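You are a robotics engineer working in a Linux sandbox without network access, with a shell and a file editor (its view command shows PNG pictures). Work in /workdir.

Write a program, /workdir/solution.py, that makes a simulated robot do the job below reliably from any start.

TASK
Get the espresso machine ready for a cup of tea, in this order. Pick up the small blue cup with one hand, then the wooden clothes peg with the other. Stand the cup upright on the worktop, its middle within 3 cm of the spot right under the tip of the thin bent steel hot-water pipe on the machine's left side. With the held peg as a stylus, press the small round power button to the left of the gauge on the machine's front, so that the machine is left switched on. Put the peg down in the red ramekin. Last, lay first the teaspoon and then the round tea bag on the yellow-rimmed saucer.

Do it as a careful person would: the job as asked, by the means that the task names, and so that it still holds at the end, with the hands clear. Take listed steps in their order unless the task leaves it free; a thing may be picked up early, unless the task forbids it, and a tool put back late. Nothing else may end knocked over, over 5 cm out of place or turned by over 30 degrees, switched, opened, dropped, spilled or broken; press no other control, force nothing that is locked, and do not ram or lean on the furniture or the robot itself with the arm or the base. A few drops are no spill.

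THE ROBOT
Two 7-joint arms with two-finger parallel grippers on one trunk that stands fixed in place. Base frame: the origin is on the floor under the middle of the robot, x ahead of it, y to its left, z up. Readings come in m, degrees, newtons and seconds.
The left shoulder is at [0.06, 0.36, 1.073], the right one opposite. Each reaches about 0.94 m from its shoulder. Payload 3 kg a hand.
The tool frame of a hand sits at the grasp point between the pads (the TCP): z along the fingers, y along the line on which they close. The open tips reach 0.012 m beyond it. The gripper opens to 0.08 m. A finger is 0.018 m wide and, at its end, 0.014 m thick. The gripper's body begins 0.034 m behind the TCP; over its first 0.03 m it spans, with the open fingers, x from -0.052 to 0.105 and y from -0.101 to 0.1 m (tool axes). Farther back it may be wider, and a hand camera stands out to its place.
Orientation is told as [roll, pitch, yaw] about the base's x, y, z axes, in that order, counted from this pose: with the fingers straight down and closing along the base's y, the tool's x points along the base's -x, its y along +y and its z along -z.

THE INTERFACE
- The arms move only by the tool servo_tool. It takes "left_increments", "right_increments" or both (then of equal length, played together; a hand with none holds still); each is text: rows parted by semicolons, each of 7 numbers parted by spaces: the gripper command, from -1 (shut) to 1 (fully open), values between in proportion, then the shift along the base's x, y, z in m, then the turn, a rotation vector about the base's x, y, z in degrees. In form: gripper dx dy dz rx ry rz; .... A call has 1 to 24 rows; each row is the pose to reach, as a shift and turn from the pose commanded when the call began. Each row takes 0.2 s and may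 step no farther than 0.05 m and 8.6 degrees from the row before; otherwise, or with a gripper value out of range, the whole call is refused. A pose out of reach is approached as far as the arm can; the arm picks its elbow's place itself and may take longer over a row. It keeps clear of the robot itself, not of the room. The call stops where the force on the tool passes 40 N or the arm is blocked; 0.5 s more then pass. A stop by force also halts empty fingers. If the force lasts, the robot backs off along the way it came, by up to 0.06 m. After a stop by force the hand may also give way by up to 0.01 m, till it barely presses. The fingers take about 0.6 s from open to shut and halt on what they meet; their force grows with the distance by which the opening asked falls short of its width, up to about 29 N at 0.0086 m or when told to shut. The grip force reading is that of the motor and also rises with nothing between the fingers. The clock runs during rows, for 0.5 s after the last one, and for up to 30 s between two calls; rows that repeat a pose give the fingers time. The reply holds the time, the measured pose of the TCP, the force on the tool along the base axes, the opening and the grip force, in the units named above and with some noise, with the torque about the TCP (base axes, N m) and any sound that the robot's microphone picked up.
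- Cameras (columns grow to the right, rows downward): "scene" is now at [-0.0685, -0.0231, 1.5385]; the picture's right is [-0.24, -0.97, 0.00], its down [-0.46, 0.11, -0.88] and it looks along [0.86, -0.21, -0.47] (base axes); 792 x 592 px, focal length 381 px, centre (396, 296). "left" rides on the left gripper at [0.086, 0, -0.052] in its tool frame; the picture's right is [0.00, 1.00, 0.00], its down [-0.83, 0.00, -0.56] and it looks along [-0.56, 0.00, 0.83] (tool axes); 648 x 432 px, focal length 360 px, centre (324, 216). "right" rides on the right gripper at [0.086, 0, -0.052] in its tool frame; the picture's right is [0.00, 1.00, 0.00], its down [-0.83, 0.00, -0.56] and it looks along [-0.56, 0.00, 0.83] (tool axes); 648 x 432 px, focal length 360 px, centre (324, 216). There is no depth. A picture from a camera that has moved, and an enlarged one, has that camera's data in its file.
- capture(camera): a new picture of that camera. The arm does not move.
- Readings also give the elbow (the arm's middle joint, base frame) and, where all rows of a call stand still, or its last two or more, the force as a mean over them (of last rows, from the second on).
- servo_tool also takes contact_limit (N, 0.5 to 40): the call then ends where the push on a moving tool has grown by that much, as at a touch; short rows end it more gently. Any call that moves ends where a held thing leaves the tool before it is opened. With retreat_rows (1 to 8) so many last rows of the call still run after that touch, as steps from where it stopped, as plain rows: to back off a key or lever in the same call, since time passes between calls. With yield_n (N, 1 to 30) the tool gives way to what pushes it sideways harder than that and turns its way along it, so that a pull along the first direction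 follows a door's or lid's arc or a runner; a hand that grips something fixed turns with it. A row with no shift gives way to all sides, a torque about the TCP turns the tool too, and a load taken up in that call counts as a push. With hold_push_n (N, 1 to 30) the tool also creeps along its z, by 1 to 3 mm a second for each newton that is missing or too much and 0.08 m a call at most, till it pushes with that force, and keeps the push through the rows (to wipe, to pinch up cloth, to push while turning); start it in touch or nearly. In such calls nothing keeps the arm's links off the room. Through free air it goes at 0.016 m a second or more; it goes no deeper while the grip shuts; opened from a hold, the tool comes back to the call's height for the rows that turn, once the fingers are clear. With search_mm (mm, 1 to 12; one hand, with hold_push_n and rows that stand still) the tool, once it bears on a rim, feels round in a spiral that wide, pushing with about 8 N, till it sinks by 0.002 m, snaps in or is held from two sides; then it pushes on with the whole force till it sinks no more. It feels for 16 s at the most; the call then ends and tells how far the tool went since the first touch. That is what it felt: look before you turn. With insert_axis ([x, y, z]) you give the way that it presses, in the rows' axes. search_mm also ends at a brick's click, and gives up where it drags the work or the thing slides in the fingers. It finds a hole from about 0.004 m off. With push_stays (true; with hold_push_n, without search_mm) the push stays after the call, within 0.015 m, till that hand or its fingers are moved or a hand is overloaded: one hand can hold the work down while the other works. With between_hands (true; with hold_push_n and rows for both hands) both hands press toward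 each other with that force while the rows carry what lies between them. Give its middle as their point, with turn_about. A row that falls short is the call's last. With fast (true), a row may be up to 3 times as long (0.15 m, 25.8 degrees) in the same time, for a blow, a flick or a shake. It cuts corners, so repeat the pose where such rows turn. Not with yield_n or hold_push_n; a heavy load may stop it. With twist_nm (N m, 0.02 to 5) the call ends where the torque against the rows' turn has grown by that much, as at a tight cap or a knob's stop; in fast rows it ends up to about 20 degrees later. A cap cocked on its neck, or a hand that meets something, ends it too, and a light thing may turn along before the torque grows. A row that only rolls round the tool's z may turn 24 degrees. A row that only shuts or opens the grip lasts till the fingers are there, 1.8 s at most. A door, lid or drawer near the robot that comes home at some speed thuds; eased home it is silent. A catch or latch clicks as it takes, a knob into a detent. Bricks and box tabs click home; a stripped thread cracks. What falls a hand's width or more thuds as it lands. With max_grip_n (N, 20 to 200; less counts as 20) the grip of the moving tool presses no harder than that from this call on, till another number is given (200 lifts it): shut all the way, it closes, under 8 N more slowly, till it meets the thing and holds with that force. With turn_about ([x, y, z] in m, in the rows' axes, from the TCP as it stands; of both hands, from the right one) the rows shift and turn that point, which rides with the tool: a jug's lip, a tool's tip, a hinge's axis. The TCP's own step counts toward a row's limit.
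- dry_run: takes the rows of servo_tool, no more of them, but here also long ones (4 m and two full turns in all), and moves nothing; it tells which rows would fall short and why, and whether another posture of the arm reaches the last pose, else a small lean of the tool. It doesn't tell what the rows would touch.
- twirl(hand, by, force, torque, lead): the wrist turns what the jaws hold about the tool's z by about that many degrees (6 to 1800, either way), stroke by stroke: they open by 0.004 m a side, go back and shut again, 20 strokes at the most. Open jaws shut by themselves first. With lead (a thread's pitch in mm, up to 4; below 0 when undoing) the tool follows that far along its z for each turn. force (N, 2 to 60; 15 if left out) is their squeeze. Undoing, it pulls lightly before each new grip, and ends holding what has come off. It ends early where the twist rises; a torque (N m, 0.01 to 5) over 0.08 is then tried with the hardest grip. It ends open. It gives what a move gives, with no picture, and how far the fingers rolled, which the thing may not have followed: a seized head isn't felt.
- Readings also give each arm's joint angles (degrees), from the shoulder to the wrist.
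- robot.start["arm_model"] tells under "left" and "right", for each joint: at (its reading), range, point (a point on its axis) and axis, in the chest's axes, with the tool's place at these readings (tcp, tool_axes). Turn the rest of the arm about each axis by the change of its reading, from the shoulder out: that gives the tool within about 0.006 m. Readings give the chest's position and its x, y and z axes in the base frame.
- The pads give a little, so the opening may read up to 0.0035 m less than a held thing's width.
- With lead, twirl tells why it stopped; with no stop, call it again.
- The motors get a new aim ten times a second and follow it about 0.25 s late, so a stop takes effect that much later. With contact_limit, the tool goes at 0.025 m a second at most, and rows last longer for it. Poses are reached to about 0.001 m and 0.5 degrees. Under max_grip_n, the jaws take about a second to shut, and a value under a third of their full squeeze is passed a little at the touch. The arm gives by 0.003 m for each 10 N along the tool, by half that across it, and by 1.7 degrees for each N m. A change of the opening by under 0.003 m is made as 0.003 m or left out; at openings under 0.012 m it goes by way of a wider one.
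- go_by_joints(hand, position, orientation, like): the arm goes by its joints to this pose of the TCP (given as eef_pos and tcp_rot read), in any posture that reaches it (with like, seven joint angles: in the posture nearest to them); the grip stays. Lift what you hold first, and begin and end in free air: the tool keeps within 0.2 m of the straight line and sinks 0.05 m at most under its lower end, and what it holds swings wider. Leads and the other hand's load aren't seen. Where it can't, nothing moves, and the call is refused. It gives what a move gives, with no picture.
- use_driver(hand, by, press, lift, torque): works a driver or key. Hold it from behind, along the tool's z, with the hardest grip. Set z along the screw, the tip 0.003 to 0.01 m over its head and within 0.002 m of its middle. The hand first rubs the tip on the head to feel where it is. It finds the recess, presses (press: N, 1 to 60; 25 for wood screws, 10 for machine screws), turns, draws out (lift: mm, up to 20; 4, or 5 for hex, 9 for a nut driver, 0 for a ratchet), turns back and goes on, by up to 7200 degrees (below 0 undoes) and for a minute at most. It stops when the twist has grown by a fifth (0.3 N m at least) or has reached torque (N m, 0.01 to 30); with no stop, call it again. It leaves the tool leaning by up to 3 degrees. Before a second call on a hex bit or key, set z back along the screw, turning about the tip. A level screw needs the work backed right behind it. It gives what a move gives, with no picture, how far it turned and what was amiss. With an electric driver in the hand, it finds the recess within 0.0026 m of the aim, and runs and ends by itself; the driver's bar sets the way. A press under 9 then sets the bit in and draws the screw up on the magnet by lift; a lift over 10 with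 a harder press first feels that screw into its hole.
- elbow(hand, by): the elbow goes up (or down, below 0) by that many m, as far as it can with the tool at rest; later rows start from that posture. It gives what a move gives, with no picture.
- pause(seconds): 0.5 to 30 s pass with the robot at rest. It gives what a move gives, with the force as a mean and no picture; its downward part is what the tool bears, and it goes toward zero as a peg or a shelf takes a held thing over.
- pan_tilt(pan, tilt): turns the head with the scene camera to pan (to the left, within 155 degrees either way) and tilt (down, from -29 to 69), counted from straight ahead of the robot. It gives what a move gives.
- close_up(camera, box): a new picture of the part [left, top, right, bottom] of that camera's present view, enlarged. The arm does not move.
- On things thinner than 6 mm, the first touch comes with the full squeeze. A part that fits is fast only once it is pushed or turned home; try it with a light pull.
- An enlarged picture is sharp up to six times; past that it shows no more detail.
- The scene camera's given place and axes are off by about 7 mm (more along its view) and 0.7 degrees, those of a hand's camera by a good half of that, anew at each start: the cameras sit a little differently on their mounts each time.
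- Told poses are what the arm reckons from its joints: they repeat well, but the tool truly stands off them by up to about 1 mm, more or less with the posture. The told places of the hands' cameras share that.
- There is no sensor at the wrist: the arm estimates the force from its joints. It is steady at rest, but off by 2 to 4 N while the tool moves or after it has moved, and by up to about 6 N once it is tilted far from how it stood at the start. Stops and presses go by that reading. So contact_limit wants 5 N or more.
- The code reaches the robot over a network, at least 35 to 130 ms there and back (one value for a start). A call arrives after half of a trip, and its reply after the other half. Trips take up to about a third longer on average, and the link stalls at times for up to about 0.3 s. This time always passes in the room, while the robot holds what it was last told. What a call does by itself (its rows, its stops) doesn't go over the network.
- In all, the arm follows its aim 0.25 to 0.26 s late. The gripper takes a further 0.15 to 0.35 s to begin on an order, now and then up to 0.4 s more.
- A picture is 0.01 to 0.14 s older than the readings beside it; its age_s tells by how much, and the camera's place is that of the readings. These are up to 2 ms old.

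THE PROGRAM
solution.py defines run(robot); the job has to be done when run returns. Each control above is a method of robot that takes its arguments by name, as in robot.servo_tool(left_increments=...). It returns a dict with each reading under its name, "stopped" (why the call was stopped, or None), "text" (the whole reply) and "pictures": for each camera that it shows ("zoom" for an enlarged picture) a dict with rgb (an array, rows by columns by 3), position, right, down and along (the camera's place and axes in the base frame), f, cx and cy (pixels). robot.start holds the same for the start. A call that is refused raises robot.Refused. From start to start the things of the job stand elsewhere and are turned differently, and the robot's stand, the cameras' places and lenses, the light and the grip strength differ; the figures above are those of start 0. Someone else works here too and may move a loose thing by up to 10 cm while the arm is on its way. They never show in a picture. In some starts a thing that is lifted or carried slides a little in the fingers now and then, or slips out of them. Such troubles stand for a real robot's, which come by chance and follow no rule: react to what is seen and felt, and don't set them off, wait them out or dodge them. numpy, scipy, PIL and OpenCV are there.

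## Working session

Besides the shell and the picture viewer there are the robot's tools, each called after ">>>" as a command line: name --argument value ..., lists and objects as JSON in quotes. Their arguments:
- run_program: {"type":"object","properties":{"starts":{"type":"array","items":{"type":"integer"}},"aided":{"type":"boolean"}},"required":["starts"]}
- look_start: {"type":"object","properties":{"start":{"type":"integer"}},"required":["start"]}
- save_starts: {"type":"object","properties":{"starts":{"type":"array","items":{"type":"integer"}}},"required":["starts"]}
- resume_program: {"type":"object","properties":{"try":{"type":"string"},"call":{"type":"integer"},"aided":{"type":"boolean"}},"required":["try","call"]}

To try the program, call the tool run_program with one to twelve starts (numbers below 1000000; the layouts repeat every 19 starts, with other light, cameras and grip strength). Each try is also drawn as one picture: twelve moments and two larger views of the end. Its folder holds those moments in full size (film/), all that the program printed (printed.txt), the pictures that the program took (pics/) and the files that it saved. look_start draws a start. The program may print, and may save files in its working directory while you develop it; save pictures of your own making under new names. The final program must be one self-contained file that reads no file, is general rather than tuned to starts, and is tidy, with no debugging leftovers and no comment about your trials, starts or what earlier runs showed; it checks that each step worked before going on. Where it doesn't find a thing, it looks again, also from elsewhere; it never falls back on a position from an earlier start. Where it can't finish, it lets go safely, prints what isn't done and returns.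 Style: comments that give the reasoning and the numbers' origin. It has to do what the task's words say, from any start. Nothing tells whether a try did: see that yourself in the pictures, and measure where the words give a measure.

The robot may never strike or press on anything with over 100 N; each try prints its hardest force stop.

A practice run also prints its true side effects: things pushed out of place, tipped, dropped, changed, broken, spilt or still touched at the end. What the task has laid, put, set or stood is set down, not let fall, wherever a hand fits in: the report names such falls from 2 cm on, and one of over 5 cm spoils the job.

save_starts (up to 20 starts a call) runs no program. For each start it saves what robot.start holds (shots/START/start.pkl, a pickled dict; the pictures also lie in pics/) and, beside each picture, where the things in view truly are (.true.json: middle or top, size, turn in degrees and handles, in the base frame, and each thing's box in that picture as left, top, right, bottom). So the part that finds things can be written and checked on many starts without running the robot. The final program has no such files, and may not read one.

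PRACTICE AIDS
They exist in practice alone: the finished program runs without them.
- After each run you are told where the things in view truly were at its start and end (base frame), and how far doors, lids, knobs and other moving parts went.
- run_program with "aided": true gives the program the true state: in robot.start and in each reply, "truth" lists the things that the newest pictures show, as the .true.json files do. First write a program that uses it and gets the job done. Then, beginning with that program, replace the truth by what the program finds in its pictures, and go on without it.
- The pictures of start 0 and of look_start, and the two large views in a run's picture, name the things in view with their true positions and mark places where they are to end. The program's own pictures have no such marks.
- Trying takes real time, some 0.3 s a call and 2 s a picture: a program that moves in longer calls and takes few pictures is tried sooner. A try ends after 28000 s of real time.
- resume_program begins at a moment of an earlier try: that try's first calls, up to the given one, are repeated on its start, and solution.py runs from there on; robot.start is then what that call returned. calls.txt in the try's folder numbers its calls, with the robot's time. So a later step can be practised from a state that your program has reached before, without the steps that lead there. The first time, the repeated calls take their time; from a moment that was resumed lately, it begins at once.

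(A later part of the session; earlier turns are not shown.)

>>> run_program --starts '[57,58,59,60,61,62,63,64,65,66,67,68]' --aided true

```text
start 57: the program ran to its end; ended at 198 s after 111 calls; force stops 0; side effects: none; picture: runs/013_start57/film.png
truly, at the start (base frame, m): espresso cup middle [0.646, -0.104, 0.949], turned 0.0 degrees; dolly peg middle [0.619, 0.163, 0.926], turned 130.0 degrees; hot water spout spot top [0.777, 0.066, 0.92], turned 0.0 degrees; espresso power button middle [0.824, -0.02, 1.203], slid to -0.0 (shut 0.0, open 0.003); ramekin middle [0.646, 0.009, 0.943], turned -2.0 degrees; teaspoon middle [0.725, -0.223, 0.927], turned 96.0 degrees; saucer middle [0.59, -0.23, 0.929], turned 0.0 degrees; tea bag middle [0.56, -0.12, 0.925]
truly, at the end (base frame, m): espresso cup middle [0.78, 0.067, 0.949], turned -11.0 degrees; dolly peg middle [0.639, -0.003, 0.959], turned 146.0 degrees; espresso power button middle [0.824, -0.02, 1.203], slid to -0.0 (shut 0.0, open 0.003); ramekin middle [0.646, 0.009, 0.943], turned -2.0 degrees; teaspoon middle [0.612, -0.222, 0.94], turned 154.0 degrees; saucer middle [0.59, -0.23, 0.929], turned 0.0 degrees; tea bag middle [0.577, -0.258, 0.933]; fridge door middle [0.511, 0.574, 1.486], turned to 0.0 degrees (shut 0.0, open 100.0)
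truly, parts that move: espresso power button slides from 0 (shut) to 3 (open) mm: -0 at the start, -0 to 3 on the way, -0 at the end; fridge door turns from 0 (shut) to 100 (open) degrees: 0 at the start, 0 to 0 on the way, 0 at the end; brew button slides from 0 (shut) to 3 (open) mm: -0 at the start, -0 to -0 on the way, -0 at the end; hot water dial turns from 0 (shut) to 90 (open) degrees: 0 at the start, 0 to 0 on the way, 0 at the end; group head clamp slides from 0 (shut) to 9 (open) mm: 0 at the start, 0 to 0 on the way, 0 at the end; kettle lid turns from 0 (shut) to 82 (open) degrees: -0 at the start, -0 to -0 on the way, -0 at the end; kettle switch turns from 0 (shut) to 14 (open) degrees: 0 at the start, 0 to 0 on the way, 0 at the end; cutlery top drawer slides from 0 (shut) to 420 (open) mm: 0 at the start, 0 to 0 on the way, 0 at the end
TRUE hold off peg tool mm [2.4 0.8 3.2] 36 open 0.0133
stopped 62 stopped in row 3 (left hand): the force on the tool changed by as much as was asked; the commanded pose now lies on the
All done.
cpu 30

start 58: the program ran to its end; ended at 192 s after 107 calls; force stops 0; side effects: none; picture: runs/013_start58/film.png
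truly, at the start (base frame, m): espresso cup middle [0.699, -0.11, 0.949], turned 0.0 degrees; dolly peg middle [0.6, 0.149, 0.926], turned 0.0 degrees; hot water spout spot top [0.777, 0.066, 0.92], turned 0.0 degrees; espresso power button middle [0.824, -0.02, 1.203], slid to -0.0 (shut 0.0, open 0.003); ramekin middle [0.57, 0.02, 0.943], turned 0.0 degrees; teaspoon middle [0.72, -0.24, 0.927], turned 0.0 degrees; saucer middle [0.59, -0.23, 0.929], turned 0.0 degrees; tea bag middle [0.56, -0.12, 0.925]; hot water dial middle [0.841, 0.08, 1.203], turned to 0.0 degrees (shut 0.0, open 90.0)
truly, at the end (base frame, m): espresso cup middle [0.782, 0.072, 0.949], turned 35.0 degrees; dolly peg middle [0.552, 0.024, 0.958], turned -100.0 degrees; hot water spout spot top [0.777, 0.066, 0.92], turned 0.0 degrees; espresso power button middle [0.824, -0.02, 1.203], slid to -0.0 (shut 0.0, open 0.003); ramekin middle [0.565, 0.019, 0.943], turned 7.0 degrees; teaspoon middle [0.567, -0.234, 0.94], turned 43.0 degrees; saucer middle [0.59, -0.23, 0.929], turned 0.0 degrees; tea bag middle [0.607, -0.253, 0.933]; fridge door middle [0.511, 0.574, 1.486], turned to 0.0 degrees (shut 0.0, open 100.0)
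truly, parts that move: espresso power button slides from 0 (shut) to 3 (open) mm: -0 at the start, -0 to 2.2 on the way, -0 at the end; hot water dial turns from 0 (shut) to 90 (open) degrees: 0 at the start, 0 to 0 on the way, 0 at the end; fridge door turns from 0 (shut) to 100 (open) degrees: 0 at the start, 0 to 0 on the way, 0 at the end; group head clamp slides from 0 (shut) to 9 (open) mm: 0 at the start, 0 to 0 on the way, 0 at the end; kettle lid turns from 0 (shut) to 82 (open) degrees: -0 at the start, -0 to -0 on the way, -0 at the end; brew button slides from 0 (shut) to 3 (open) mm: -0 at the start, -0 to -0 on the way, -0 at the end; kettle switch turns from 0 (shut) to 14 (open) degrees: 0 at the start, 0 to 0 on the way, 0 at the end; far hob knob turns from 0 (shut) to 160 (open) degrees: 0 at the start, 0 to 0 on the way, 0 at the end
stopped 32 stopped in row 1 (right hand): the force on the tool changed by as much as was asked; the commanded pose now lies on th
TRUE moved ramekin [0.57  0.02  0.943] [0.565, 0.019, 0.943] 0
All done.
cpu 28

start 59: the program ran to its end; ended at 206 s after 115 calls; force stops 0; side effects: none; picture: runs/013_start59/film.png
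truly, at the start (base frame, m): espresso cup middle [0.684, 0.041, 0.949], turned 0.0 degrees; dolly peg middle [0.713, 0.214, 0.926], turned -157.0 degrees; hot water spout spot top [0.777, 0.116, 0.92], turned 0.0 degrees; espresso power button middle [0.824, 0.03, 1.203], slid to -0.0 (shut 0.0, open 0.003); ramekin middle [0.527, 0.203, 0.943], turned -85.0 degrees; teaspoon middle [0.748, -0.168, 0.927], turned 26.0 degrees; saucer middle [0.59, -0.18, 0.929], turned 0.0 degrees; tea bag middle [0.56, -0.07, 0.925]; hot water dial middle [0.841, 0.13, 1.203], turned to 0.0 degrees (shut 0.0, open 90.0); fridge door middle [0.511, 0.624, 1.486], turned to 0.0 degrees (shut 0.0, open 100.0)
truly, at the end (base frame, m): espresso cup middle [0.783, 0.123, 0.949], turned 34.0 degrees; dolly peg middle [0.514, 0.202, 0.959], turned 4.0 degrees; hot water spout spot top [0.777, 0.116, 0.92], turned 0.0 degrees; espresso power button middle [0.824, 0.03, 1.203], slid to -0.0 (shut 0.0, open 0.003); ramekin middle [0.527, 0.203, 0.943], turned -85.0 degrees; teaspoon middle [0.563, -0.186, 0.94], turned 50.0 degrees; saucer middle [0.59, -0.18, 0.929], turned 0.0 degrees; tea bag middle [0.612, -0.2, 0.933]
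truly, parts that move: espresso power button slides from 0 (shut) to 3 (open) mm: -0 at the start, -0 to 2.1 on the way, -0 at the end; hot water dial turns from 0 (shut) to 90 (open) degrees: 0 at the start, 0 to 0 on the way, 0 at the end; fridge door turns from 0 (shut) to 100 (open) degrees: 0 at the start, 0 to 0 on the way, 0 at the end; brew button slides from 0 (shut) to 3 (open) mm: -0 at the start, -0 to -0 on the way, -0 at the end; group head clamp slides from 0 (shut) to 9 (open) mm: 0 at the start, 0 to 0 on the way, 0 at the end; kettle lid turns from 0 (shut) to 82 (open) degrees: -0 at the start, -0 to -0 on the way, -0 at the end; kettle switch turns from 0 (shut) to 14 (open) degrees: 0 at the start, 0 to 0 on the way, 0 at the end; cutlery top drawer slides from 0 (shut) to 420 (open) mm: 0 at the start, 0 to 0 on the way, 0 at the end
All done.
cpu 29

start 60: the program ran to its end; ended at 184 s after 105 calls; force stops 0; side effects: none; picture: runs/013_start60/film.png
truly, at the start (base frame, m): espresso cup middle [0.739, 0.068, 0.949], turned 0.0 degrees; dolly peg middle [0.748, 0.182, 0.926], turned 32.0 degrees; hot water spout spot top [0.827, 0.116, 0.92], turned 0.0 degrees; ramekin middle [0.581, 0.162, 0.943], turned 104.0 degrees; teaspoon middle [0.826, -0.178, 0.927], turned -126.0 degrees; saucer middle [0.64, -0.18, 0.929], turned 0.0 degrees; tea bag middle [0.61, -0.07, 0.925]; fridge door middle [0.561, 0.624, 1.486], turned to 0.0 degrees (shut 0.0, open 100.0)
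truly, at the end (base frame, m): espresso cup middle [0.835, 0.118, 0.949], turned 8.0 degrees; dolly peg middle [0.569, 0.164, 0.957], turned -99.0 degrees; hot water spout spot top [0.827, 0.116, 0.92], turned 0.0 degrees; ramekin middle [0.581, 0.162, 0.943], turned 104.0 degrees; teaspoon middle [0.613, -0.182, 0.94], turned 44.0 degrees; saucer middle [0.64, -0.18, 0.929], turned 0.0 degrees; tea bag middle [0.656, -0.202, 0.933]
truly, parts that move: fridge door turns from 0 (shut) to 100 (open) degrees: 0 at the start, 0 to 0 on the way, 0 at the end; hot water dial turns from 0 (shut) to 90 (open) degrees: 0 at the start, 0 to 0 on the way, 0 at the end; group head clamp slides from 0 (shut) to 9 (open) mm: 0 at the start, 0 to 0 on the way, 0 at the end; kettle lid turns from 0 (shut) to 82 (open) degrees: -0 at the start, -0 to -0 on the way, -0 at the end; espresso power button slides from 0 (shut) to 3 (open) mm: -0 at the start, -0 to 3 on the way, -0 at the end; brew button slides from 0 (shut) to 3 (open) mm: -0 at the start, -0 to -0 on the way, -0 at the end; cutlery top drawer slides from 0 (shut) to 420 (open) mm: 0 at the start, 0 to 0 on the way, 0 at the end; kettle switch turns from 0 (shut) to 14 (open) degrees: 0 at the start, 0 to 0 on the way, 0 at the end
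All done.
cpu 28

start 61: the program ran to its end; ended at 250 s after 133 calls; force stops 0; side effects: none; picture: runs/013_start61/film.png
truly, at the start (base frame, m): espresso cup middle [0.783, -0.16, 0.949], turned 0.0 degrees; dolly peg middle [0.764, 0.065, 0.926], turned -148.0 degrees; hot water spout spot top [0.877, 0.016, 0.92], turned 0.0 degrees; ramekin middle [0.669, -0.067, 0.943], turned 105.0 degrees; teaspoon middle [0.867, -0.269, 0.927], turned 158.0 degrees; saucer middle [0.69, -0.28, 0.929], turned 0.0 degrees; tea bag middle [0.66, -0.17, 0.925]
truly, at the end (base frame, m): espresso cup middle [0.878, 0.021, 0.949], turned 55.0 degrees; dolly peg middle [0.661, -0.081, 0.959], turned -34.0 degrees; hot water spout spot top [0.877, 0.016, 0.92], turned 0.0 degrees; ramekin middle [0.669, -0.067, 0.943], turned 105.0 degrees; teaspoon middle [0.665, -0.282, 0.94], turned 42.0 degrees; saucer middle [0.69, -0.28, 0.929], turned 0.0 degrees; tea bag middle [0.706, -0.301, 0.933]
truly, parts that move: hot water dial turns from 0 (shut) to 90 (open) degrees: 0 at the start, 0 to 0 on the way, 0 at the end; group head clamp slides from 0 (shut) to 9 (open) mm: 0 at the start, 0 to 0 on the way, 0 at the end; kettle lid turns from 0 (shut) to 82 (open) degrees: -0 at the start, -0 to -0 on the way, -0 at the end; espresso power button slides from 0 (shut) to 3 (open) mm: -0 at the start, -0 to 2 on the way, -0 at the end; brew button slides from 0 (shut) to 3 (open) mm: -0 at the start, -0 to -0 on the way, -0 at the end; cutlery top drawer slides from 0 (shut) to 420 (open) mm: 0 at the start, 0 to 0 on the way, 0 at the end; kettle switch turns from 0 (shut) to 14 (open) degrees: 0 at the start, 0 to 0 on the way, 0 at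 the end; far hob knob turns from 0 (shut) to 160 (open) degrees: 0 at the start, 0 to 0 on the way, 0 at the end
stopped 14 stopped (right hand): the held thing left the tool; the commanded pose is now the measured one
Setback: the cup slipped out of the fingers.
TRUE moved cup [ 0.783 -0.16   0.949] [0.774, -0.163, 0.949] 0
stopped 25 stopped (right hand): the held thing left the tool; the commanded pose is now the measured one
Setback: the cup slipped out of the fingers.
TRUE moved cup [ 0.774 -0.163  0.949] [0.769, -0.162, 0.949] 0
All done.
cpu 43

start 62: the program ran to its end; ended at 190 s after 106 calls; force stops 0; side effects: none; picture: runs/013_start62/film.png
truly, at the start (base frame, m): espresso cup middle [0.868, -0.159, 0.949], turned 0.0 degrees; dolly peg middle [0.778, 0.085, 0.926], turned -3.0 degrees; hot water spout spot top [0.877, 0.066, 0.92], turned 0.0 degrees; espresso power button middle [0.924, -0.02, 1.203], slid to -0.0 (shut 0.0, open 0.003); ramekin middle [0.678, -0.015, 0.943], turned 164.0 degrees; teaspoon middle [0.864, -0.224, 0.927], turned 175.0 degrees; saucer middle [0.69, -0.23, 0.929], turned 0.0 degrees; tea bag middle [0.66, -0.12, 0.925]
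truly, at the end (base frame, m): espresso cup middle [0.875, 0.066, 0.949], turned 40.0 degrees; dolly peg middle [0.677, -0.03, 0.959], turned 176.0 degrees; hot water spout spot top [0.877, 0.066, 0.92], turned 0.0 degrees; espresso power button middle [0.924, -0.02, 1.203], slid to -0.0 (shut 0.0, open 0.003); ramekin middle [0.678, -0.015, 0.943], turned 164.0 degrees; teaspoon middle [0.664, -0.232, 0.94], turned 44.0 degrees; saucer middle [0.69, -0.23, 0.929], turned 0.0 degrees; tea bag middle [0.708, -0.252, 0.933]
truly, parts that move: espresso power button slides from 0 (shut) to 3 (open) mm: -0 at the start, -0 to 1.9 on the way, -0 at the end; brew button slides from 0 (shut) to 3 (open) mm: -0 at the start, -0 to -0 on the way, -0 at the end; hot water dial turns from 0 (shut) to 90 (open) degrees: 0 at the start, 0 to 0 on the way, 0 at the end; group head clamp slides from 0 (shut) to 9 (open) mm: 0 at the start, 0 to 0 on the way, 0 at the end; kettle lid turns from 0 (shut) to 82 (open) degrees: -0 at the start, -0 to -0 on the way, -0 at the end; kettle switch turns from 0 (shut) to 14 (open) degrees: 0 at the start, 0 to 0 on the way, 0 at the end; cutlery top drawer slides from 0 (shut) to 420 (open) mm: 0 at the start, 0 to 0 on the way, 0 at the end; far hob knob turns from 0 (shut) to 160 (open) degrees: 0 at the start, 0 to 0 on the way, 0 at the end
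TRUE hold off peg tool mm [-7.1  0.2  1. ] 33 open 0.0133
TRUE hold off peg tool mm [-7.2 -0.1  1.3] 71 open 0.0133
All done.
cpu 26

start 63: the program ran to its end; ended at 185 s after 107 calls; force stops 0; side effects: none; picture: runs/013_start63/film.png
truly, at the start (base frame, m): espresso cup middle [0.774, -0.124, 0.949], turned 0.0 degrees; dolly peg middle [0.718, 0.137, 0.926], turned 143.0 degrees; hot water spout spot top [0.827, 0.116, 0.92], turned 0.0 degrees; espresso power button middle [0.874, 0.03, 1.203], slid to -0.0 (shut 0.0, open 0.003); ramekin middle [0.608, 0.044, 0.943], turned 79.0 degrees; teaspoon middle [0.799, -0.21, 0.927], turned -15.0 degrees; saucer middle [0.64, -0.18, 0.929], turned 0.0 degrees; tea bag middle [0.61, -0.07, 0.925]
truly, at the end (base frame, m): espresso cup middle [0.826, 0.122, 0.949], turned 39.0 degrees; dolly peg middle [0.613, 0.029, 0.959], turned -170.0 degrees; hot water spout spot top [0.827, 0.116, 0.92], turned 0.0 degrees; ramekin middle [0.609, 0.043, 0.943], turned 78.0 degrees; teaspoon middle [0.665, -0.179, 0.94], turned 149.0 degrees; saucer middle [0.64, -0.18, 0.929], turned 0.0 degrees; tea bag middle [0.631, -0.207, 0.933]
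truly, parts that move: espresso power button slides from 0 (shut) to 3 (open) mm: -0 at the start, -0 to 1.7 on the way, -0 at the end; hot water dial turns from 0 (shut) to 90 (open) degrees: 0 at the start, 0 to 0 on the way, 0 at the end; group head clamp slides from 0 (shut) to 9 (open) mm: 0 at the start, 0 to 0 on the way, 0 at the end; kettle lid turns from 0 (shut) to 82 (open) degrees: -0 at the start, -0 to -0 on the way, -0 at the end; brew button slides from 0 (shut) to 3 (open) mm: -0 at the start, -0 to -0 on the way, -0 at the end; kettle switch turns from 0 (shut) to 14 (open) degrees: 0 at the start, 0 to 0 on the way, 0 at the end; far hob knob turns from 0 (shut) to 160 (open) degrees: 0 at the start, 0 to 0 on the way, 0 at the end; cutlery top drawer slides from 0 (shut) to 420 (open) mm: 0 at the start, 0 to 0 on the way, 0 at the end
TRUE hold off peg tool mm [-4.1 -0.2 -0.2] 18 open 0.013
stopped 58 stopped in row 3 (left hand): the force on the tool changed by as much as was asked; the commanded pose now lies on the
All done.
cpu 28

start 64: the program ran to its end; ended at 205 s after 113 calls; force stops 0; side effects: none; picture: runs/013_start64/film.png
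truly, at the start (base frame, m): espresso cup middle [0.679, -0.106, 0.949], turned 0.0 degrees; dolly peg middle [0.656, 0.101, 0.926], turned 30.0 degrees; hot water spout spot top [0.777, 0.066, 0.92], turned 0.0 degrees; espresso power button middle [0.824, -0.02, 1.203], slid to -0.0 (shut 0.0, open 0.003); ramekin middle [0.527, 0.104, 0.943], turned -107.0 degrees; teaspoon middle [0.773, -0.248, 0.927], turned 78.0 degrees; saucer middle [0.59, -0.23, 0.929], turned 0.0 degrees; tea bag middle [0.56, -0.12, 0.925]; hot water dial middle [0.841, 0.08, 1.203], turned to 0.0 degrees (shut 0.0, open 90.0); fridge door middle [0.511, 0.574, 1.486], turned to 0.0 degrees (shut 0.0, open 100.0)
truly, at the end (base frame, m): espresso cup middle [0.783, 0.069, 0.949], turned 7.0 degrees; dolly peg middle [0.517, 0.112, 0.958], turned -127.0 degrees; hot water spout spot top [0.777, 0.066, 0.92], turned 0.0 degrees; espresso power button middle [0.824, -0.02, 1.203], slid to -0.0 (shut 0.0, open 0.003); ramekin middle [0.527, 0.104, 0.943], turned -107.0 degrees; teaspoon middle [0.563, -0.231, 0.94], turned 48.0 degrees; saucer middle [0.59, -0.23, 0.929], turned 0.0 degrees; tea bag middle [0.61, -0.244, 0.933]; fridge door middle [0.511, 0.574, 1.486], turned to 0.0 degrees (shut 0.0, open 100.0)
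truly, parts that move: espresso power button slides from 0 (shut) to 3 (open) mm: -0 at the start, -0 to 2.8 on the way, -0 at the end; hot water dial turns from 0 (shut) to 90 (open) degrees: 0 at the start, 0 to 0 on the way, 0 at the end; fridge door turns from 0 (shut) to 100 (open) degrees: 0 at the start, 0 to 0 on the way, 0 at the end; brew button slides from 0 (shut) to 3 (open) mm: -0 at the start, -0 to -0 on the way, -0 at the end; group head clamp slides from 0 (shut) to 9 (open) mm: 0 at the start, 0 to 0 on the way, 0 at the end; kettle lid turns from 0 (shut) to 82 (open) degrees: -0 at the start, -0 to -0 on the way, -0 at the end; kettle switch turns from 0 (shut) to 14 (open) degrees: 0 at the start, 0 to 0 on the way, 0 at the end; cutlery top drawer slides from 0 (shut) to 420 (open) mm: 0 at the start, 0 to 0 on the way, 0 at the end
TRUE moved cup [ 0.679 -0.106  0.949] [0.727, -0.079, 0.949] 0
TRUE moved cup [ 0.727 -0.079  0.949] [0.757, -0.062, 0.949] 0
All done.
cpu 31

start 65: the program ran to its end; ended at 223 s after 126 calls; force stops 0; side effects: none; picture: runs/013_start65/film.png
truly, at the start (base frame, m): espresso cup middle [0.665, 0.058, 0.949], turned 0.0 degrees; dolly peg middle [0.648, 0.21, 0.926], turned -121.0 degrees; hot water spout spot top [0.777, 0.166, 0.92], turned 0.0 degrees; espresso power button middle [0.824, 0.08, 1.203], slid to -0.0 (shut 0.0, open 0.003); ramekin middle [0.526, 0.163, 0.943], turned 96.0 degrees; teaspoon middle [0.763, -0.133, 0.927], turned 105.0 degrees; saucer middle [0.553, -0.149, 0.929], turned -82.0 degrees; tea bag middle [0.56, -0.02, 0.925]; fridge door middle [0.511, 0.674, 1.486], turned to 0.0 degrees (shut 0.0, open 100.0)
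truly, at the end (base frame, m): espresso cup middle [0.782, 0.169, 0.949], turned 15.0 degrees; dolly peg middle [0.519, 0.15, 0.959], turned 152.0 degrees; espresso power button middle [0.824, 0.08, 1.203], slid to -0.0 (shut 0.0, open 0.003); ramekin middle [0.526, 0.163, 0.943], turned 96.0 degrees; teaspoon middle [0.576, -0.146, 0.94], turned 155.0 degrees; saucer middle [0.553, -0.149, 0.929], turned -82.0 degrees; tea bag middle [0.542, -0.175, 0.933]
truly, parts that move: espresso power button slides from 0 (shut) to 3 (open) mm: -0 at the start, -0 to 2.2 on the way, -0 at the end; fridge door turns from 0 (shut) to 100 (open) degrees: 0 at the start, 0 to 0 on the way, 0 at the end; brew button slides from 0 (shut) to 3 (open) mm: -0 at the start, -0 to -0 on the way, -0 at the end; hot water dial turns from 0 (shut) to 90 (open) degrees: 0 at the start, 0 to 0 on the way, 0 at the end; group head clamp slides from 0 (shut) to 9 (open) mm: 0 at the start, 0 to 0 on the way, 0 at the end; kettle lid turns from 0 (shut) to 82 (open) degrees: -0 at the start, -0 to -0 on the way, -0 at the end; kettle switch turns from 0 (shut) to 14 (open) degrees: 0 at the start, 0 to 0 on the way, 0 at the end; cutlery top drawer slides from 0 (shut) to 420 (open) mm: 0 at the start, 0 to 0 on the way, 0 at the end
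TRUE hold off peg tool mm [-5.6 -0.7 25. ] 39 open 0.0127
TRUE hold off peg tool mm [-6.8 -0.2 27.3] 77 open 0.0127
stopped 75 stopped in row 3 (left hand): the force on the tool changed by as much as was asked; the commanded pose now lies on the
All done.
cpu 34

start 66: the program ran to its end; ended at 256 s after 127 calls; force stops 0; side effects: none; picture: runs/013_start66/film.png
truly, at the start (base frame, m): espresso cup middle [0.786, -0.218, 0.949], turned 0.0 degrees; dolly peg middle [0.734, 0.217, 0.926], turned 163.0 degrees; hot water spout spot top [0.827, 0.116, 0.92], turned 0.0 degrees; espresso power button middle [0.874, 0.03, 1.203], slid to -0.0 (shut 0.0, open 0.003); ramekin middle [0.572, 0.146, 0.943], turned 87.0 degrees; teaspoon middle [0.816, -0.141, 0.927], turned -176.0 degrees; saucer middle [0.64, -0.18, 0.929], turned 0.0 degrees; tea bag middle [0.61, -0.07, 0.925]
truly, at the end (base frame, m): espresso cup middle [0.829, 0.123, 0.949], turned 62.0 degrees; dolly peg middle [0.558, 0.148, 0.959], turned 75.0 degrees; hot water spout spot top [0.827, 0.116, 0.92], turned 0.0 degrees; espresso power button middle [0.874, 0.03, 1.203], slid to -0.0 (shut 0.0, open 0.003); ramekin middle [0.572, 0.145, 0.943], turned 88.0 degrees; teaspoon middle [0.613, -0.182, 0.94], turned 44.0 degrees; saucer middle [0.64, -0.18, 0.929], turned 0.0 degrees; tea bag middle [0.655, -0.2, 0.933]
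truly, parts that move: espresso power button slides from 0 (shut) to 3 (open) mm: -0 at the start, -0 to 1.9 on the way, -0 at the end; brew button slides from 0 (shut) to 3 (open) mm: -0 at the start, -0 to -0 on the way, -0 at the end; hot water dial turns from 0 (shut) to 90 (open) degrees: 0 at the start, 0 to 0 on the way, 0 at the end; group head clamp slides from 0 (shut) to 9 (open) mm: 0 at the start, 0 to 0 on the way, 0 at the end; kettle lid turns from 0 (shut) to 82 (open) degrees: -0 at the start, -0 to -0 on the way, -0 at the end; kettle switch turns from 0 (shut) to 14 (open) degrees: 0 at the start, 0 to 0 on the way, 0 at the end; cutlery top drawer slides from 0 (shut) to 420 (open) mm: 0 at the start, 0 to 0 on the way, 0 at the end; far hob knob turns from 0 (shut) to 160 (open) degrees: 0 at the start, 0 to 0 on the way, 0 at the end
stopped 38 stopped in row 1 (right hand): the force on the tool changed by as much as was asked; the commanded pose now lies on th
stopped 80 stopped (right hand): the held thing left the tool; the commanded pose is now the measured one
Setback: the spoon slipped out of the fingers.
TRUE moved spoon [ 0.816 -0.141  0.927] [0.821, -0.14, 0.927] 18
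All done.
cpu 52

start 67: the program ran to its end; ended at 182 s after 103 calls; force stops 0; side effects: none; picture: runs/013_start67/film.png
truly, at the start (base frame, m): espresso cup middle [0.719, -0.072, 0.949], turned 0.0 degrees; dolly peg middle [0.683, 0.118, 0.926], turned 17.0 degrees; hot water spout spot top [0.827, 0.066, 0.92], turned 0.0 degrees; espresso power button middle [0.874, -0.02, 1.203], slid to -0.0 (shut 0.0, open 0.003); ramekin middle [0.588, 0.013, 0.943], turned 17.0 degrees; teaspoon middle [0.797, -0.225, 0.927], turned 33.0 degrees; saucer middle [0.64, -0.23, 0.929], turned 0.0 degrees; tea bag middle [0.61, -0.12, 0.925]; fridge door middle [0.561, 0.574, 1.486], turned to 0.0 degrees (shut 0.0, open 100.0)
truly, at the end (base frame, m): espresso cup middle [0.834, 0.072, 0.949], turned 24.0 degrees; dolly peg middle [0.591, -0.005, 0.96], turned 6.0 degrees; hot water spout spot top [0.827, 0.066, 0.92], turned 0.0 degrees; espresso power button middle [0.874, -0.02, 1.203], slid to -0.0 (shut 0.0, open 0.003); ramekin middle [0.588, 0.013, 0.943], turned 18.0 degrees; teaspoon middle [0.662, -0.225, 0.94], turned 154.0 degrees; saucer middle [0.64, -0.23, 0.929], turned 0.0 degrees; tea bag middle [0.629, -0.258, 0.933]
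truly, parts that move: espresso power button slides from 0 (shut) to 3 (open) mm: -0 at the start, -0 to 2.9 on the way, -0 at the end; fridge door turns from 0 (shut) to 100 (open) degrees: 0 at the start, 0 to 0 on the way, 0 at the end; brew button slides from 0 (shut) to 3 (open) mm: -0 at the start, -0 to -0 on the way, -0 at the end; hot water dial turns from 0 (shut) to 90 (open) degrees: 0 at the start, 0 to 0 on the way, 0 at the end; group head clamp slides from 0 (shut) to 9 (open) mm: 0 at the start, 0 to 0 on the way, 0 at the end; kettle lid turns from 0 (shut) to 82 (open) degrees: -0 at the start, -0 to -0 on the way, -0 at the end; kettle switch turns from 0 (shut) to 14 (open) degrees: 0 at the start, 0 to 0 on the way, 0 at the end; cutlery top drawer slides from 0 (shut) to 420 (open) mm: 0 at the start, 0 to 0 on the way, 0 at the end
All done.
cpu 28

start 68: the program ran to its end; ended at 196 s after 114 calls; force stops 0; side effects: none; picture: runs/013_start68/film.png
truly, at the start (base frame, m): espresso cup middle [0.749, -0.06, 0.949], turned 0.0 degrees; dolly peg middle [0.65, 0.199, 0.926], turned 0.0 degrees; hot water spout spot top [0.827, 0.116, 0.92], turned 0.0 degrees; espresso power button middle [0.874, 0.03, 1.203], slid to -0.0 (shut 0.0, open 0.003); ramekin middle [0.62, 0.07, 0.943], turned 0.0 degrees; teaspoon middle [0.77, -0.19, 0.927], turned 0.0 degrees; saucer middle [0.64, -0.18, 0.929], turned 0.0 degrees; tea bag middle [0.61, -0.07, 0.925]
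truly, at the end (base frame, m): espresso cup middle [0.834, 0.119, 0.949], turned 29.0 degrees; dolly peg middle [0.616, 0.051, 0.96], turned -23.0 degrees; hot water spout spot top [0.827, 0.116, 0.92], turned 0.0 degrees; ramekin middle [0.62, 0.07, 0.943], turned 0.0 degrees; teaspoon middle [0.657, -0.187, 0.94], turned 152.0 degrees; saucer middle [0.64, -0.18, 0.929], turned 0.0 degrees; tea bag middle [0.63, -0.207, 0.933]
truly, parts that move: espresso power button slides from 0 (shut) to 3 (open) mm: -0 at the start, -0 to 1.7 on the way, -0 at the end; hot water dial turns from 0 (shut) to 90 (open) degrees: 0 at the start, 0 to 0 on the way, 0 at the end; group head clamp slides from 0 (shut) to 9 (open) mm: 0 at the start, 0 to 0 on the way, 0 at the end; kettle lid turns from 0 (shut) to 82 (open) degrees: -0 at the start, -0 to -0 on the way, -0 at the end; brew button slides from 0 (shut) to 3 (open) mm: -0 at the start, -0 to -0 on the way, -0 at the end; kettle switch turns from 0 (shut) to 14 (open) degrees: 0 at the start, 0 to 0 on the way, 0 at the end; cutlery top drawer slides from 0 (shut) to 420 (open) mm: 0 at the start, 0 to 0 on the way, 0 at the end; far hob knob turns from 0 (shut) to 160 (open) degrees: 0 at the start, 0 to 0 on the way, 0 at the end
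TRUE hold off peg tool mm [-3.7  0.8 -1.5] 21 open 0.0133
stopped 60 stopped in row 3 (left hand): the force on the tool changed by as much as was asked; the commanded pose now lies on the
TRUE hold off spoon tool mm [ 3.9 -2.7 -3.4] 92 open 0.0021
All done.
cpu 29
```

```bash
cd /workdir; echo 61; sed -n '/take the cup/,/place_cup/p' runs/013_start61/log.txt | grep -v glance | cut -c1-170 | head -34; sed -n 8,27p runs/013_start61/calls.txt | tr '\n' ';'; echo; echo 64;  grep -B3 -A3 "TRUE moved" runs/013_start64/log.txt | cut -c1-170; echo 65; sed -n '/take the peg/,/put_peg_away/p' runs/013_start65/log.txt | grep -v glance | cut -c1-150
```

```text
61
  plan right take the cup [-0.213  0.384  0.05  -0.313  0.796  0.391  0.007  0.358] gap 0.0101 q [   5.   28.   15.  107. -118.   35.  -50.] 1.9s
 snap 5 call 9 t 22.7 right ['approach', 'take']
  took cup 0.0592
STEP take_cup True 30.5
  plan left take the peg [ 0.39   0.03  -0.01   0.01  -0.034 -0.99   0.203 -0.119 -1.457 -3.059  0.684 -0.236] gap 0.0160 q [ 49.  69. -58.  50.  53.  82. -52.] 3.0s
  plan right make room [ 0.816 -0.156  0.96   1.266 -0.029 -0.023] gap 0.0392 q [-2. 34. 14. 92. 85. 41. 61.] 0.5s
   stopped 14 stopped (right hand): the held thing left the tool; the commanded pose is now the measured one
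Setback: the cup slipped out of the fingers.
 snap 6 call 18 t 42.5 right ['locate', 'take']
   TRUE moved cup [ 0.783 -0.16   0.949] [0.774, -0.163, 0.949] 0
  plan right take the cup [-0.113  0.365  0.052 -0.606  0.419  0.716  0.006  0.375] gap 0.0102 q [   9.   27.   10.  106. -123.   28.  -47.] 1.9s
 snap 7 call 20 t 47.3 right ['approach', 'take']
  took cup 0.0592
  plan left take the peg [-0.525  0.02  -0.092  0.077  0.103  0.527  0.222 -0.101  1.669 -3.08   0.721  0.041] gap 0.0143 q [ 15.  47.  13.  69. -17.  69. -21.] 2.4s
  plan right make room [ 0.805 -0.152  0.966  1.449  0.011 -0.004] gap 0.0454 q [-18.  42.  31.  85.  56.  51.  72.] 0.5s
   stopped 25 stopped (right hand): the held thing left the tool; the commanded pose is now the measured one
Setback: the cup slipped out of the fingers.
 snap 8 call 29 t 66.1 right ['locate', 'take']
   TRUE moved cup [ 0.774 -0.163  0.949] [0.769, -0.162, 0.949] 0
  plan right take the cup [-1.431  0.844  0.052  0.905  0.639  0.354  0.008  0.873] gap 0.0131 q [ 55.  61. -48.  62.  -7.  82. 105.] 1.9s
 snap 9 call 33 t 75.8 right ['approach', 'take']
  took cup 0.0589
  plan left take the peg [-0.523  0.017 -0.005  0.086  0.266  0.91   0.266 -0.094  1.805  1.601  0.823  0.284] gap 0.0213 q [ 32.  44. -12.  75.   4.  61. -22.] 2.3s
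  plan right make room [ 0.833 -0.182  0.96   2.667  0.019 -0.02 ] gap 0.0396 q [  35.   50.  -47.   75.   87.   74. -100.] 0.5s
 snap 10 call 45 t 101.2 left ['approach', 'take']
  took peg 0.0133
STEP take_peg True 109.4
  plan right put the cup down [0.392 0.008 0.839] gap 0.0085 q [ 43.  58. -25.  67.  47.  12. -26.] 0.7s
  plan left make room [ 0.774  0.029  1.27  -2.693  0.315  0.572] gap 0.0392 q [  38.   28.  -18.   62.    0.   55. -174.] 0.5s
 snap 11 call 62 t 130.0 right ['cup_stands', 'place_cup']
8 22.7 s go_by_joints;9 22.8 s capture;10 24.0 s servo_tool;11 27.8 s servo_tool;12 29.6 s servo_tool;13 30.5 s servo_tool;14 36.9 s go_by_joints;15 39.0 s servo_tool;16 40.4 s servo_tool;17 42.5 s go_by_joints;18 42.6 s capture;19 47.3 s go_by_joints;20 47.3 s capture;21 48.8 s servo_tool;22 52.5 s servo_tool;23 54.3 s servo_tool;24 55.2 s servo_tool;25 60.0 s go_by_joints;26 62.0 s servo_tool;27 63.4 s servo_tool;
64
STEP look_round True 12.8
  plan right take the cup [-0.614  0.598  0.051 -0.996  0.151  0.227  0.002  0.334] gap 0.0132 q [ 10.  26.  29. 115. -96.  71. -47.] 1.6s
 snap 5 call 12 t 27.6 right ['approach', 'take']
   TRUE moved cup [ 0.679 -0.106  0.949] [0.727, -0.079, 0.949] 0
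   glance ('cup',) sau 0.93 0mm | cup* 0.94 1mm | spo 0.95 3mm -4d | peg* 0.37 - | tea 0.49 - | tea* 0.47 - 0.5s
  plan right take the cup [ 0.026  0.564  0.048 -1.     0.726  0.34   0.002  0.646] gap 0.0132 q [ -11.   29.   41.  114. -134.   41.  -48.] 1.6s
 snap 6 call 14 t 31.5 right ['approach', 'take']
   TRUE moved cup [ 0.727 -0.079  0.949] [0.757, -0.062, 0.949] 0
   glance ('cup',) cup* 0.93 2mm | spo 0.98 1mm -3d | peg* 0.34 - 0.5s
  plan right take the cup [-0.054  0.61   0.052 -0.425  0.014  0.348  0.003  0.628] gap 0.0132 q [ -17.   40.   52.  108. -131.   51.  -58.] 1.6s
 snap 7 call 16 t 34.8 right ['approach', 'take']
65
  plan left take the peg [ 0.869  0.027  0.026 -0.005 -0.001 -0.459 -0.213  0.009 -1.137  1.904  0.647 -0.165] gap 0.0388 q [ 50.  29. -39. 106.  21. 
  plan right make room [ 0.714 -0.011  0.959  1.688 -0.017  0.012] gap 0.0388 q [-9. 36. 34. 96. 68. 48. 61.] 0.5s
 snap 6 call 21 t 49.3 left ['approach', 'take']
  took peg 0.0132
STEP take_peg True 57.2
  plan right put the cup down [0.078 0.004 0.66 ] gap 0.0144 q [  23.   56.   28.   68. -113.   43.  -72.] 0.8s
  plan left make room [ 0.705  0.208  1.212 -0.253 -0.2   -0.037] gap 0.0414 q [ 43.  36. -56.  57.  40. 100. -46.] 0.6s
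 snap 7 call 40 t 83.6 right ['cup_stands', 'place_cup']
   TRUE hold off peg tool mm [-5.6 -0.7 25. ] 39 open 0.0127
STEP place_cup True 83.6
  plan left press the button [-0.019  0.05  -1.253] gap 0.0264 q [  60.   26.  -39.   88.  107.   16. -183.] 0.5s
 snap 8 call 51 t 105.1 right ['see_machine', 'see_machine']
   TRUE hold off peg tool mm [-6.8 -0.2 27.3] 77 open 0.0127
   panel 0.93
   machine err [0.3 0.4 0. ] 0.2
   peg hold [-6.3  0.  28.7] 33.1 
  plan left press the button [ 0.006  0.005 -0.531] gap 0.0359 q [ 67.  33. -50.  77.  -7.  47. -85.] 0.5s
 snap 9 call 60 t 121.9 right ['see_machine', 'see_machine']
   panel 0.95
   machine err [0.3 0.3 0. ] 0.4
   peg hold [0.4 0.  0.2] 1.3 
   heard 66 click
 snap 10 call 68 t 128.9 right ['see_machine', 'see_machine']
   panel 0.95
   machine err [0.4 0.2 0. ] 0.4
   peg hold [ 0.3  0.  -0.3] 0.4 
   lamp 1.0
STEP switch_on True 128.9
  plan left put the peg down [1.239 0.6   0.841] gap 0.0080 q [  67.   34.  -46.   93.   13.  101. -122.] 0.6s
 snap 11 call 73 t 137.7 right ['look', 'approach']
   peg hold [-0.8  0.  -1.2] 5.5 
   stopped 75 stopped in row 3 (left hand): the force on the tool changed by as much as was asked; the commanded pose now lies on the row's line, as f
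 snap 12 call 79 t 148.7 right ['rests', 'deliver']
   resting peg 0.68 None
 snap 13 call 81 t 151.3 right ['rests', 'deliver']
   resting peg 0.78 None
 snap 14 call 83 t 153.6 right ['rests', 'deliver']
   resting peg 0.75 [-0.006 -0.011  0.04 ]
STEP put_peg_away True 153.6
```

```bash
cd /workdir; ls; wc -l src/*.py; cat dev/build.sh; cat dev/ed.py; cat dev/stub.py
```

```text
dev
pics
runs
shots
solution.py
src
start0
   69 src/p0_head.py
  251 src/p1_geometry.py
  112 src/p2_picture.py
  235 src/p3_find.py
  116 src/p4_arm.py
  196 src/p5_plan.py
  317 src/p6_room.py
  168 src/p7_hands.py
  174 src/p8_eyes.py
  218 src/p9_job.py
 1856 total
#!/bin/sh
cd /workdir; python3 - "$@" <<'P'
import glob,sys
s='\n\n'.join(open(f).read() for f in sorted(glob.glob('src/p*.py')))
for f in sys.argv[1:]: s+=open(f).read()
open('solution.py','w').write(s)
P
def sub(f,a,b):
    f='/workdir/src/'+[x for x in __import__('os').listdir('/workdir/src') if x.startswith(f)][0]
    s=open(f).read(); assert s.count(a)==1,(f,a,s.count(a)); open(f,'w').write(s.replace(a,b))

# ================= development stub: logs the detectors against the truth
import pickle, time
NAMES = {"cup": "espresso cup", "peg": "dolly peg", "spoon": "teaspoon", "tea bag": "tea bag", "saucer": "saucer", "ramekin": "ramekin"}
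def true_pose(name, t):
    c = np.array(t["centre"]); yaw = np.radians(t.get("yaw", 0))
    if name == "peg": return level_pose(c, yaw + np.pi / 2)
    if name == "cup": c = c - 0.0195 * heading(yaw)
    z = t["foot_top_z"][0] if "foot_top_z" in t else max(WORKTOP, t["top_z"] - 0.011)
    return level_pose([c[0], c[1], z], yaw)
def truth_of(reply):
    t = reply.get("truth", [])
    if isinstance(t, dict): t = t.get("things", t)
    return {x["name"]: x for x in t}
_spot, _hold, _glow, _resting = spot_thing, peg_hold, lamp_glow, spot_resting
LAST = [0]
def spot_thing(*a, **k):
    r = _spot(*a, **k); LAST[0] = r[0]; return r
def peg_hold(picture, tool, hold):
    r = _hold(picture, tool, hold); print("   peg hold", (1000 * (r[0] - hold[0])).round(1), round(np.degrees(np.arccos(min(1, r[1][:, 0] @ hold[1][:, 0]))), 1), "KEPT" * (r is hold)); return r
def lamp_glow(*a):
    r = _glow(*a); print("   lamp", round(r, 2)); return r
def spot_resting(picture, name, middle):
    r = _resting(picture, name, middle); print("   resting", name, round(LAST[0], 2), r and (r[0] - middle).round(3)); return r
class Logged(Job):
    score = property(lambda self: LAST[0])
    def attempt(self, step):
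        r = super().attempt(step); print("STEP", step.__name__, r, self.rig.readings["time_s"]); return r
    count = 0; T = {}; off = None; calls = 0
    def __init__(self, robot):
        self.T = self.T0 = truth_of(robot.start); self.was = {n: np.array(t["centre"]) for n, t in self.T.items() if "centre" in t}
        if "hot water spout spot" in self.T: self.off = np.array(self.T["hot water spout spot"]["top"]) - [0.777, 0.066, 0.92]
        super().__init__(robot)
        call = self.rig.call
        def counted(control, **a):
            self.calls += 1; r = call(control, **a)
            if r.get("heard"): print("   heard", self.calls, r["heard"])
            if r.get("stopped"): print("   stopped", self.calls, str(r["stopped"])[:150])
            return r
        self.rig.call = counted
    def picture(self, camera, mount, shot=None):
        if shot is None:
            reply = self.rig.call("capture", camera=camera); shot = reply["pictures"][camera]; self.T = truth_of(reply)
        p = super().picture(camera, mount, shot)
        self.count += 1; p.n = self.count
        import inspect; tag = [f.function for f in inspect.stack(0)[1:5] if f.function not in ("view", "<lambda>")][:2]
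        print(f" snap {self.count} call {self.calls} t {self.rig.readings['time_s']} {camera} {tag}")
        if SAVE:
            pickle.dump(dict(tag=tag[0], side=camera, shot=shot, truth=self.T, mount=mount, hidden=p.hidden, room=self.room and dict(self.room.__dict__),
                             readings={k: v for k, v in self.rig.readings.items() if k not in ("pictures", "truth")},
                             loads={a.side: (a.load, a.hold) for a in (self.left, self.right)}), open(f"snap{self.count:02d}.pkl", "wb"))
        for name, full in NAMES.items():
            t = self.T.get(full)
            if not t: continue
            arm = [a for a in self.arms if a.load == name]
            if arm: self.was.pop(full, None)
            if arm and name != "tea bag":
                a = arm[0]
                c = placed(compose(a.pose, a.hold), np.array([{"cup": [0.0195, 0, 0.029], "peg": [0, 0, 0], "spoon": [0, 0, 0.007]}[name]], float))[0]
                d = (np.array(t["centre"]) - c) @ a.pose[1]
                if np.linalg.norm(d) > 0.004: print("   TRUE hold off", name, "tool mm", (1000 * d).round(1), t.get("tilt"), "open", a.opening)
            elif not arm:
                if full in self.was and np.linalg.norm(self.was[full] - t["centre"]) > 0.004: print("   TRUE moved", name, self.was[full], t["centre"], t.get("tilt"))
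                self.was[full] = np.array(t["centre"])
        return p
    def find(self, picture, name, reach, flattest):
        r = super().find(picture, name, reach, flattest); t = self.T.get(NAMES[name])
        s = f"{name[:3]}{'*' if reach > MOVED else ''} {self.score:.2f}"
        if r is None: s += " -"
        elif t:
            tp = true_pose(name, t); dy = np.degrees(wrap(bearing(r[1][:, 0]) - bearing(tp[1][:, 0])))
            if name == "peg": dy = (dy + 90) % 180 - 90
            e = 1000 * np.linalg.norm((r[0] - tp[0])[:2])
            s += f" {e:.0f}mm" + (f" {dy:.0f}d" if name in ("peg", "spoon") else "") + (" WRONG" if e > 12 else "")
        elif self.T: s += " NOT-IN-TRUTH"
        if self.score: self.line.append(s)
        return r
    def glance(self, picture, *wanted):
        self.line = []; t = time.process_time(); r = super().glance(picture, *wanted)
        print("   glance", wanted, " | ".join(self.line), "%.1fs" % (time.process_time() - t)); return r
    def see_machine(self):
        p = super().see_machine(); print("   panel", round(LAST[0], 2))
        if self.off is not None: print("   machine err", (1000 * (self.room.machine[0] - self.off - [0.8575, -0.05, 1.203])).round(1), round(np.degrees(bearing(self.room.machine[1][:, 0])) + 38, 1))
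        return p
    def plan(self, arm, space, propose, bounds, purpose, **o):
        t = time.process_time(); plan = super().plan(arm, space, propose, bounds, purpose, **o)
        gap = space.follow(plan.postures[:1], plan.leg._replace(poses=[(p[None], R[None]) for p, R in plan.poses]))[1]
        if "view" not in purpose: print("  plan", arm.side, purpose, plan.choice.round(3), "gap %.4f" % gap[0], "q", np.degrees(plan.postures[0]).round(), "%.1fs" % (time.process_time() - t))
        return plan
    def take(self, arm, name, *uses):
        had = arm.load; super().take(arm, name, *uses)
        if not had: print("  took", name, arm.opening)
SAVE = True
def run(robot):
    import io, contextlib, traceback
    np.set_printoptions(suppress=True, linewidth=200); out = io.StringIO()
    with contextlib.redirect_stdout(out):
        try: Logged(robot).run()
        except Exception: print("CRASH", traceback.format_exc())
    open("log.txt", "w").write(out.getvalue())
    for l in out.getvalue().splitlines():
        if any(k in l for k in ("Setback", "TRUE", "WRONG", "NOT-IN", "stopped", "heard", "CRASH", "done", "KEPT")) and not l.endswith("click"): print(l.strip()[:130])
    print("cpu", round(time.process_time()))
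```

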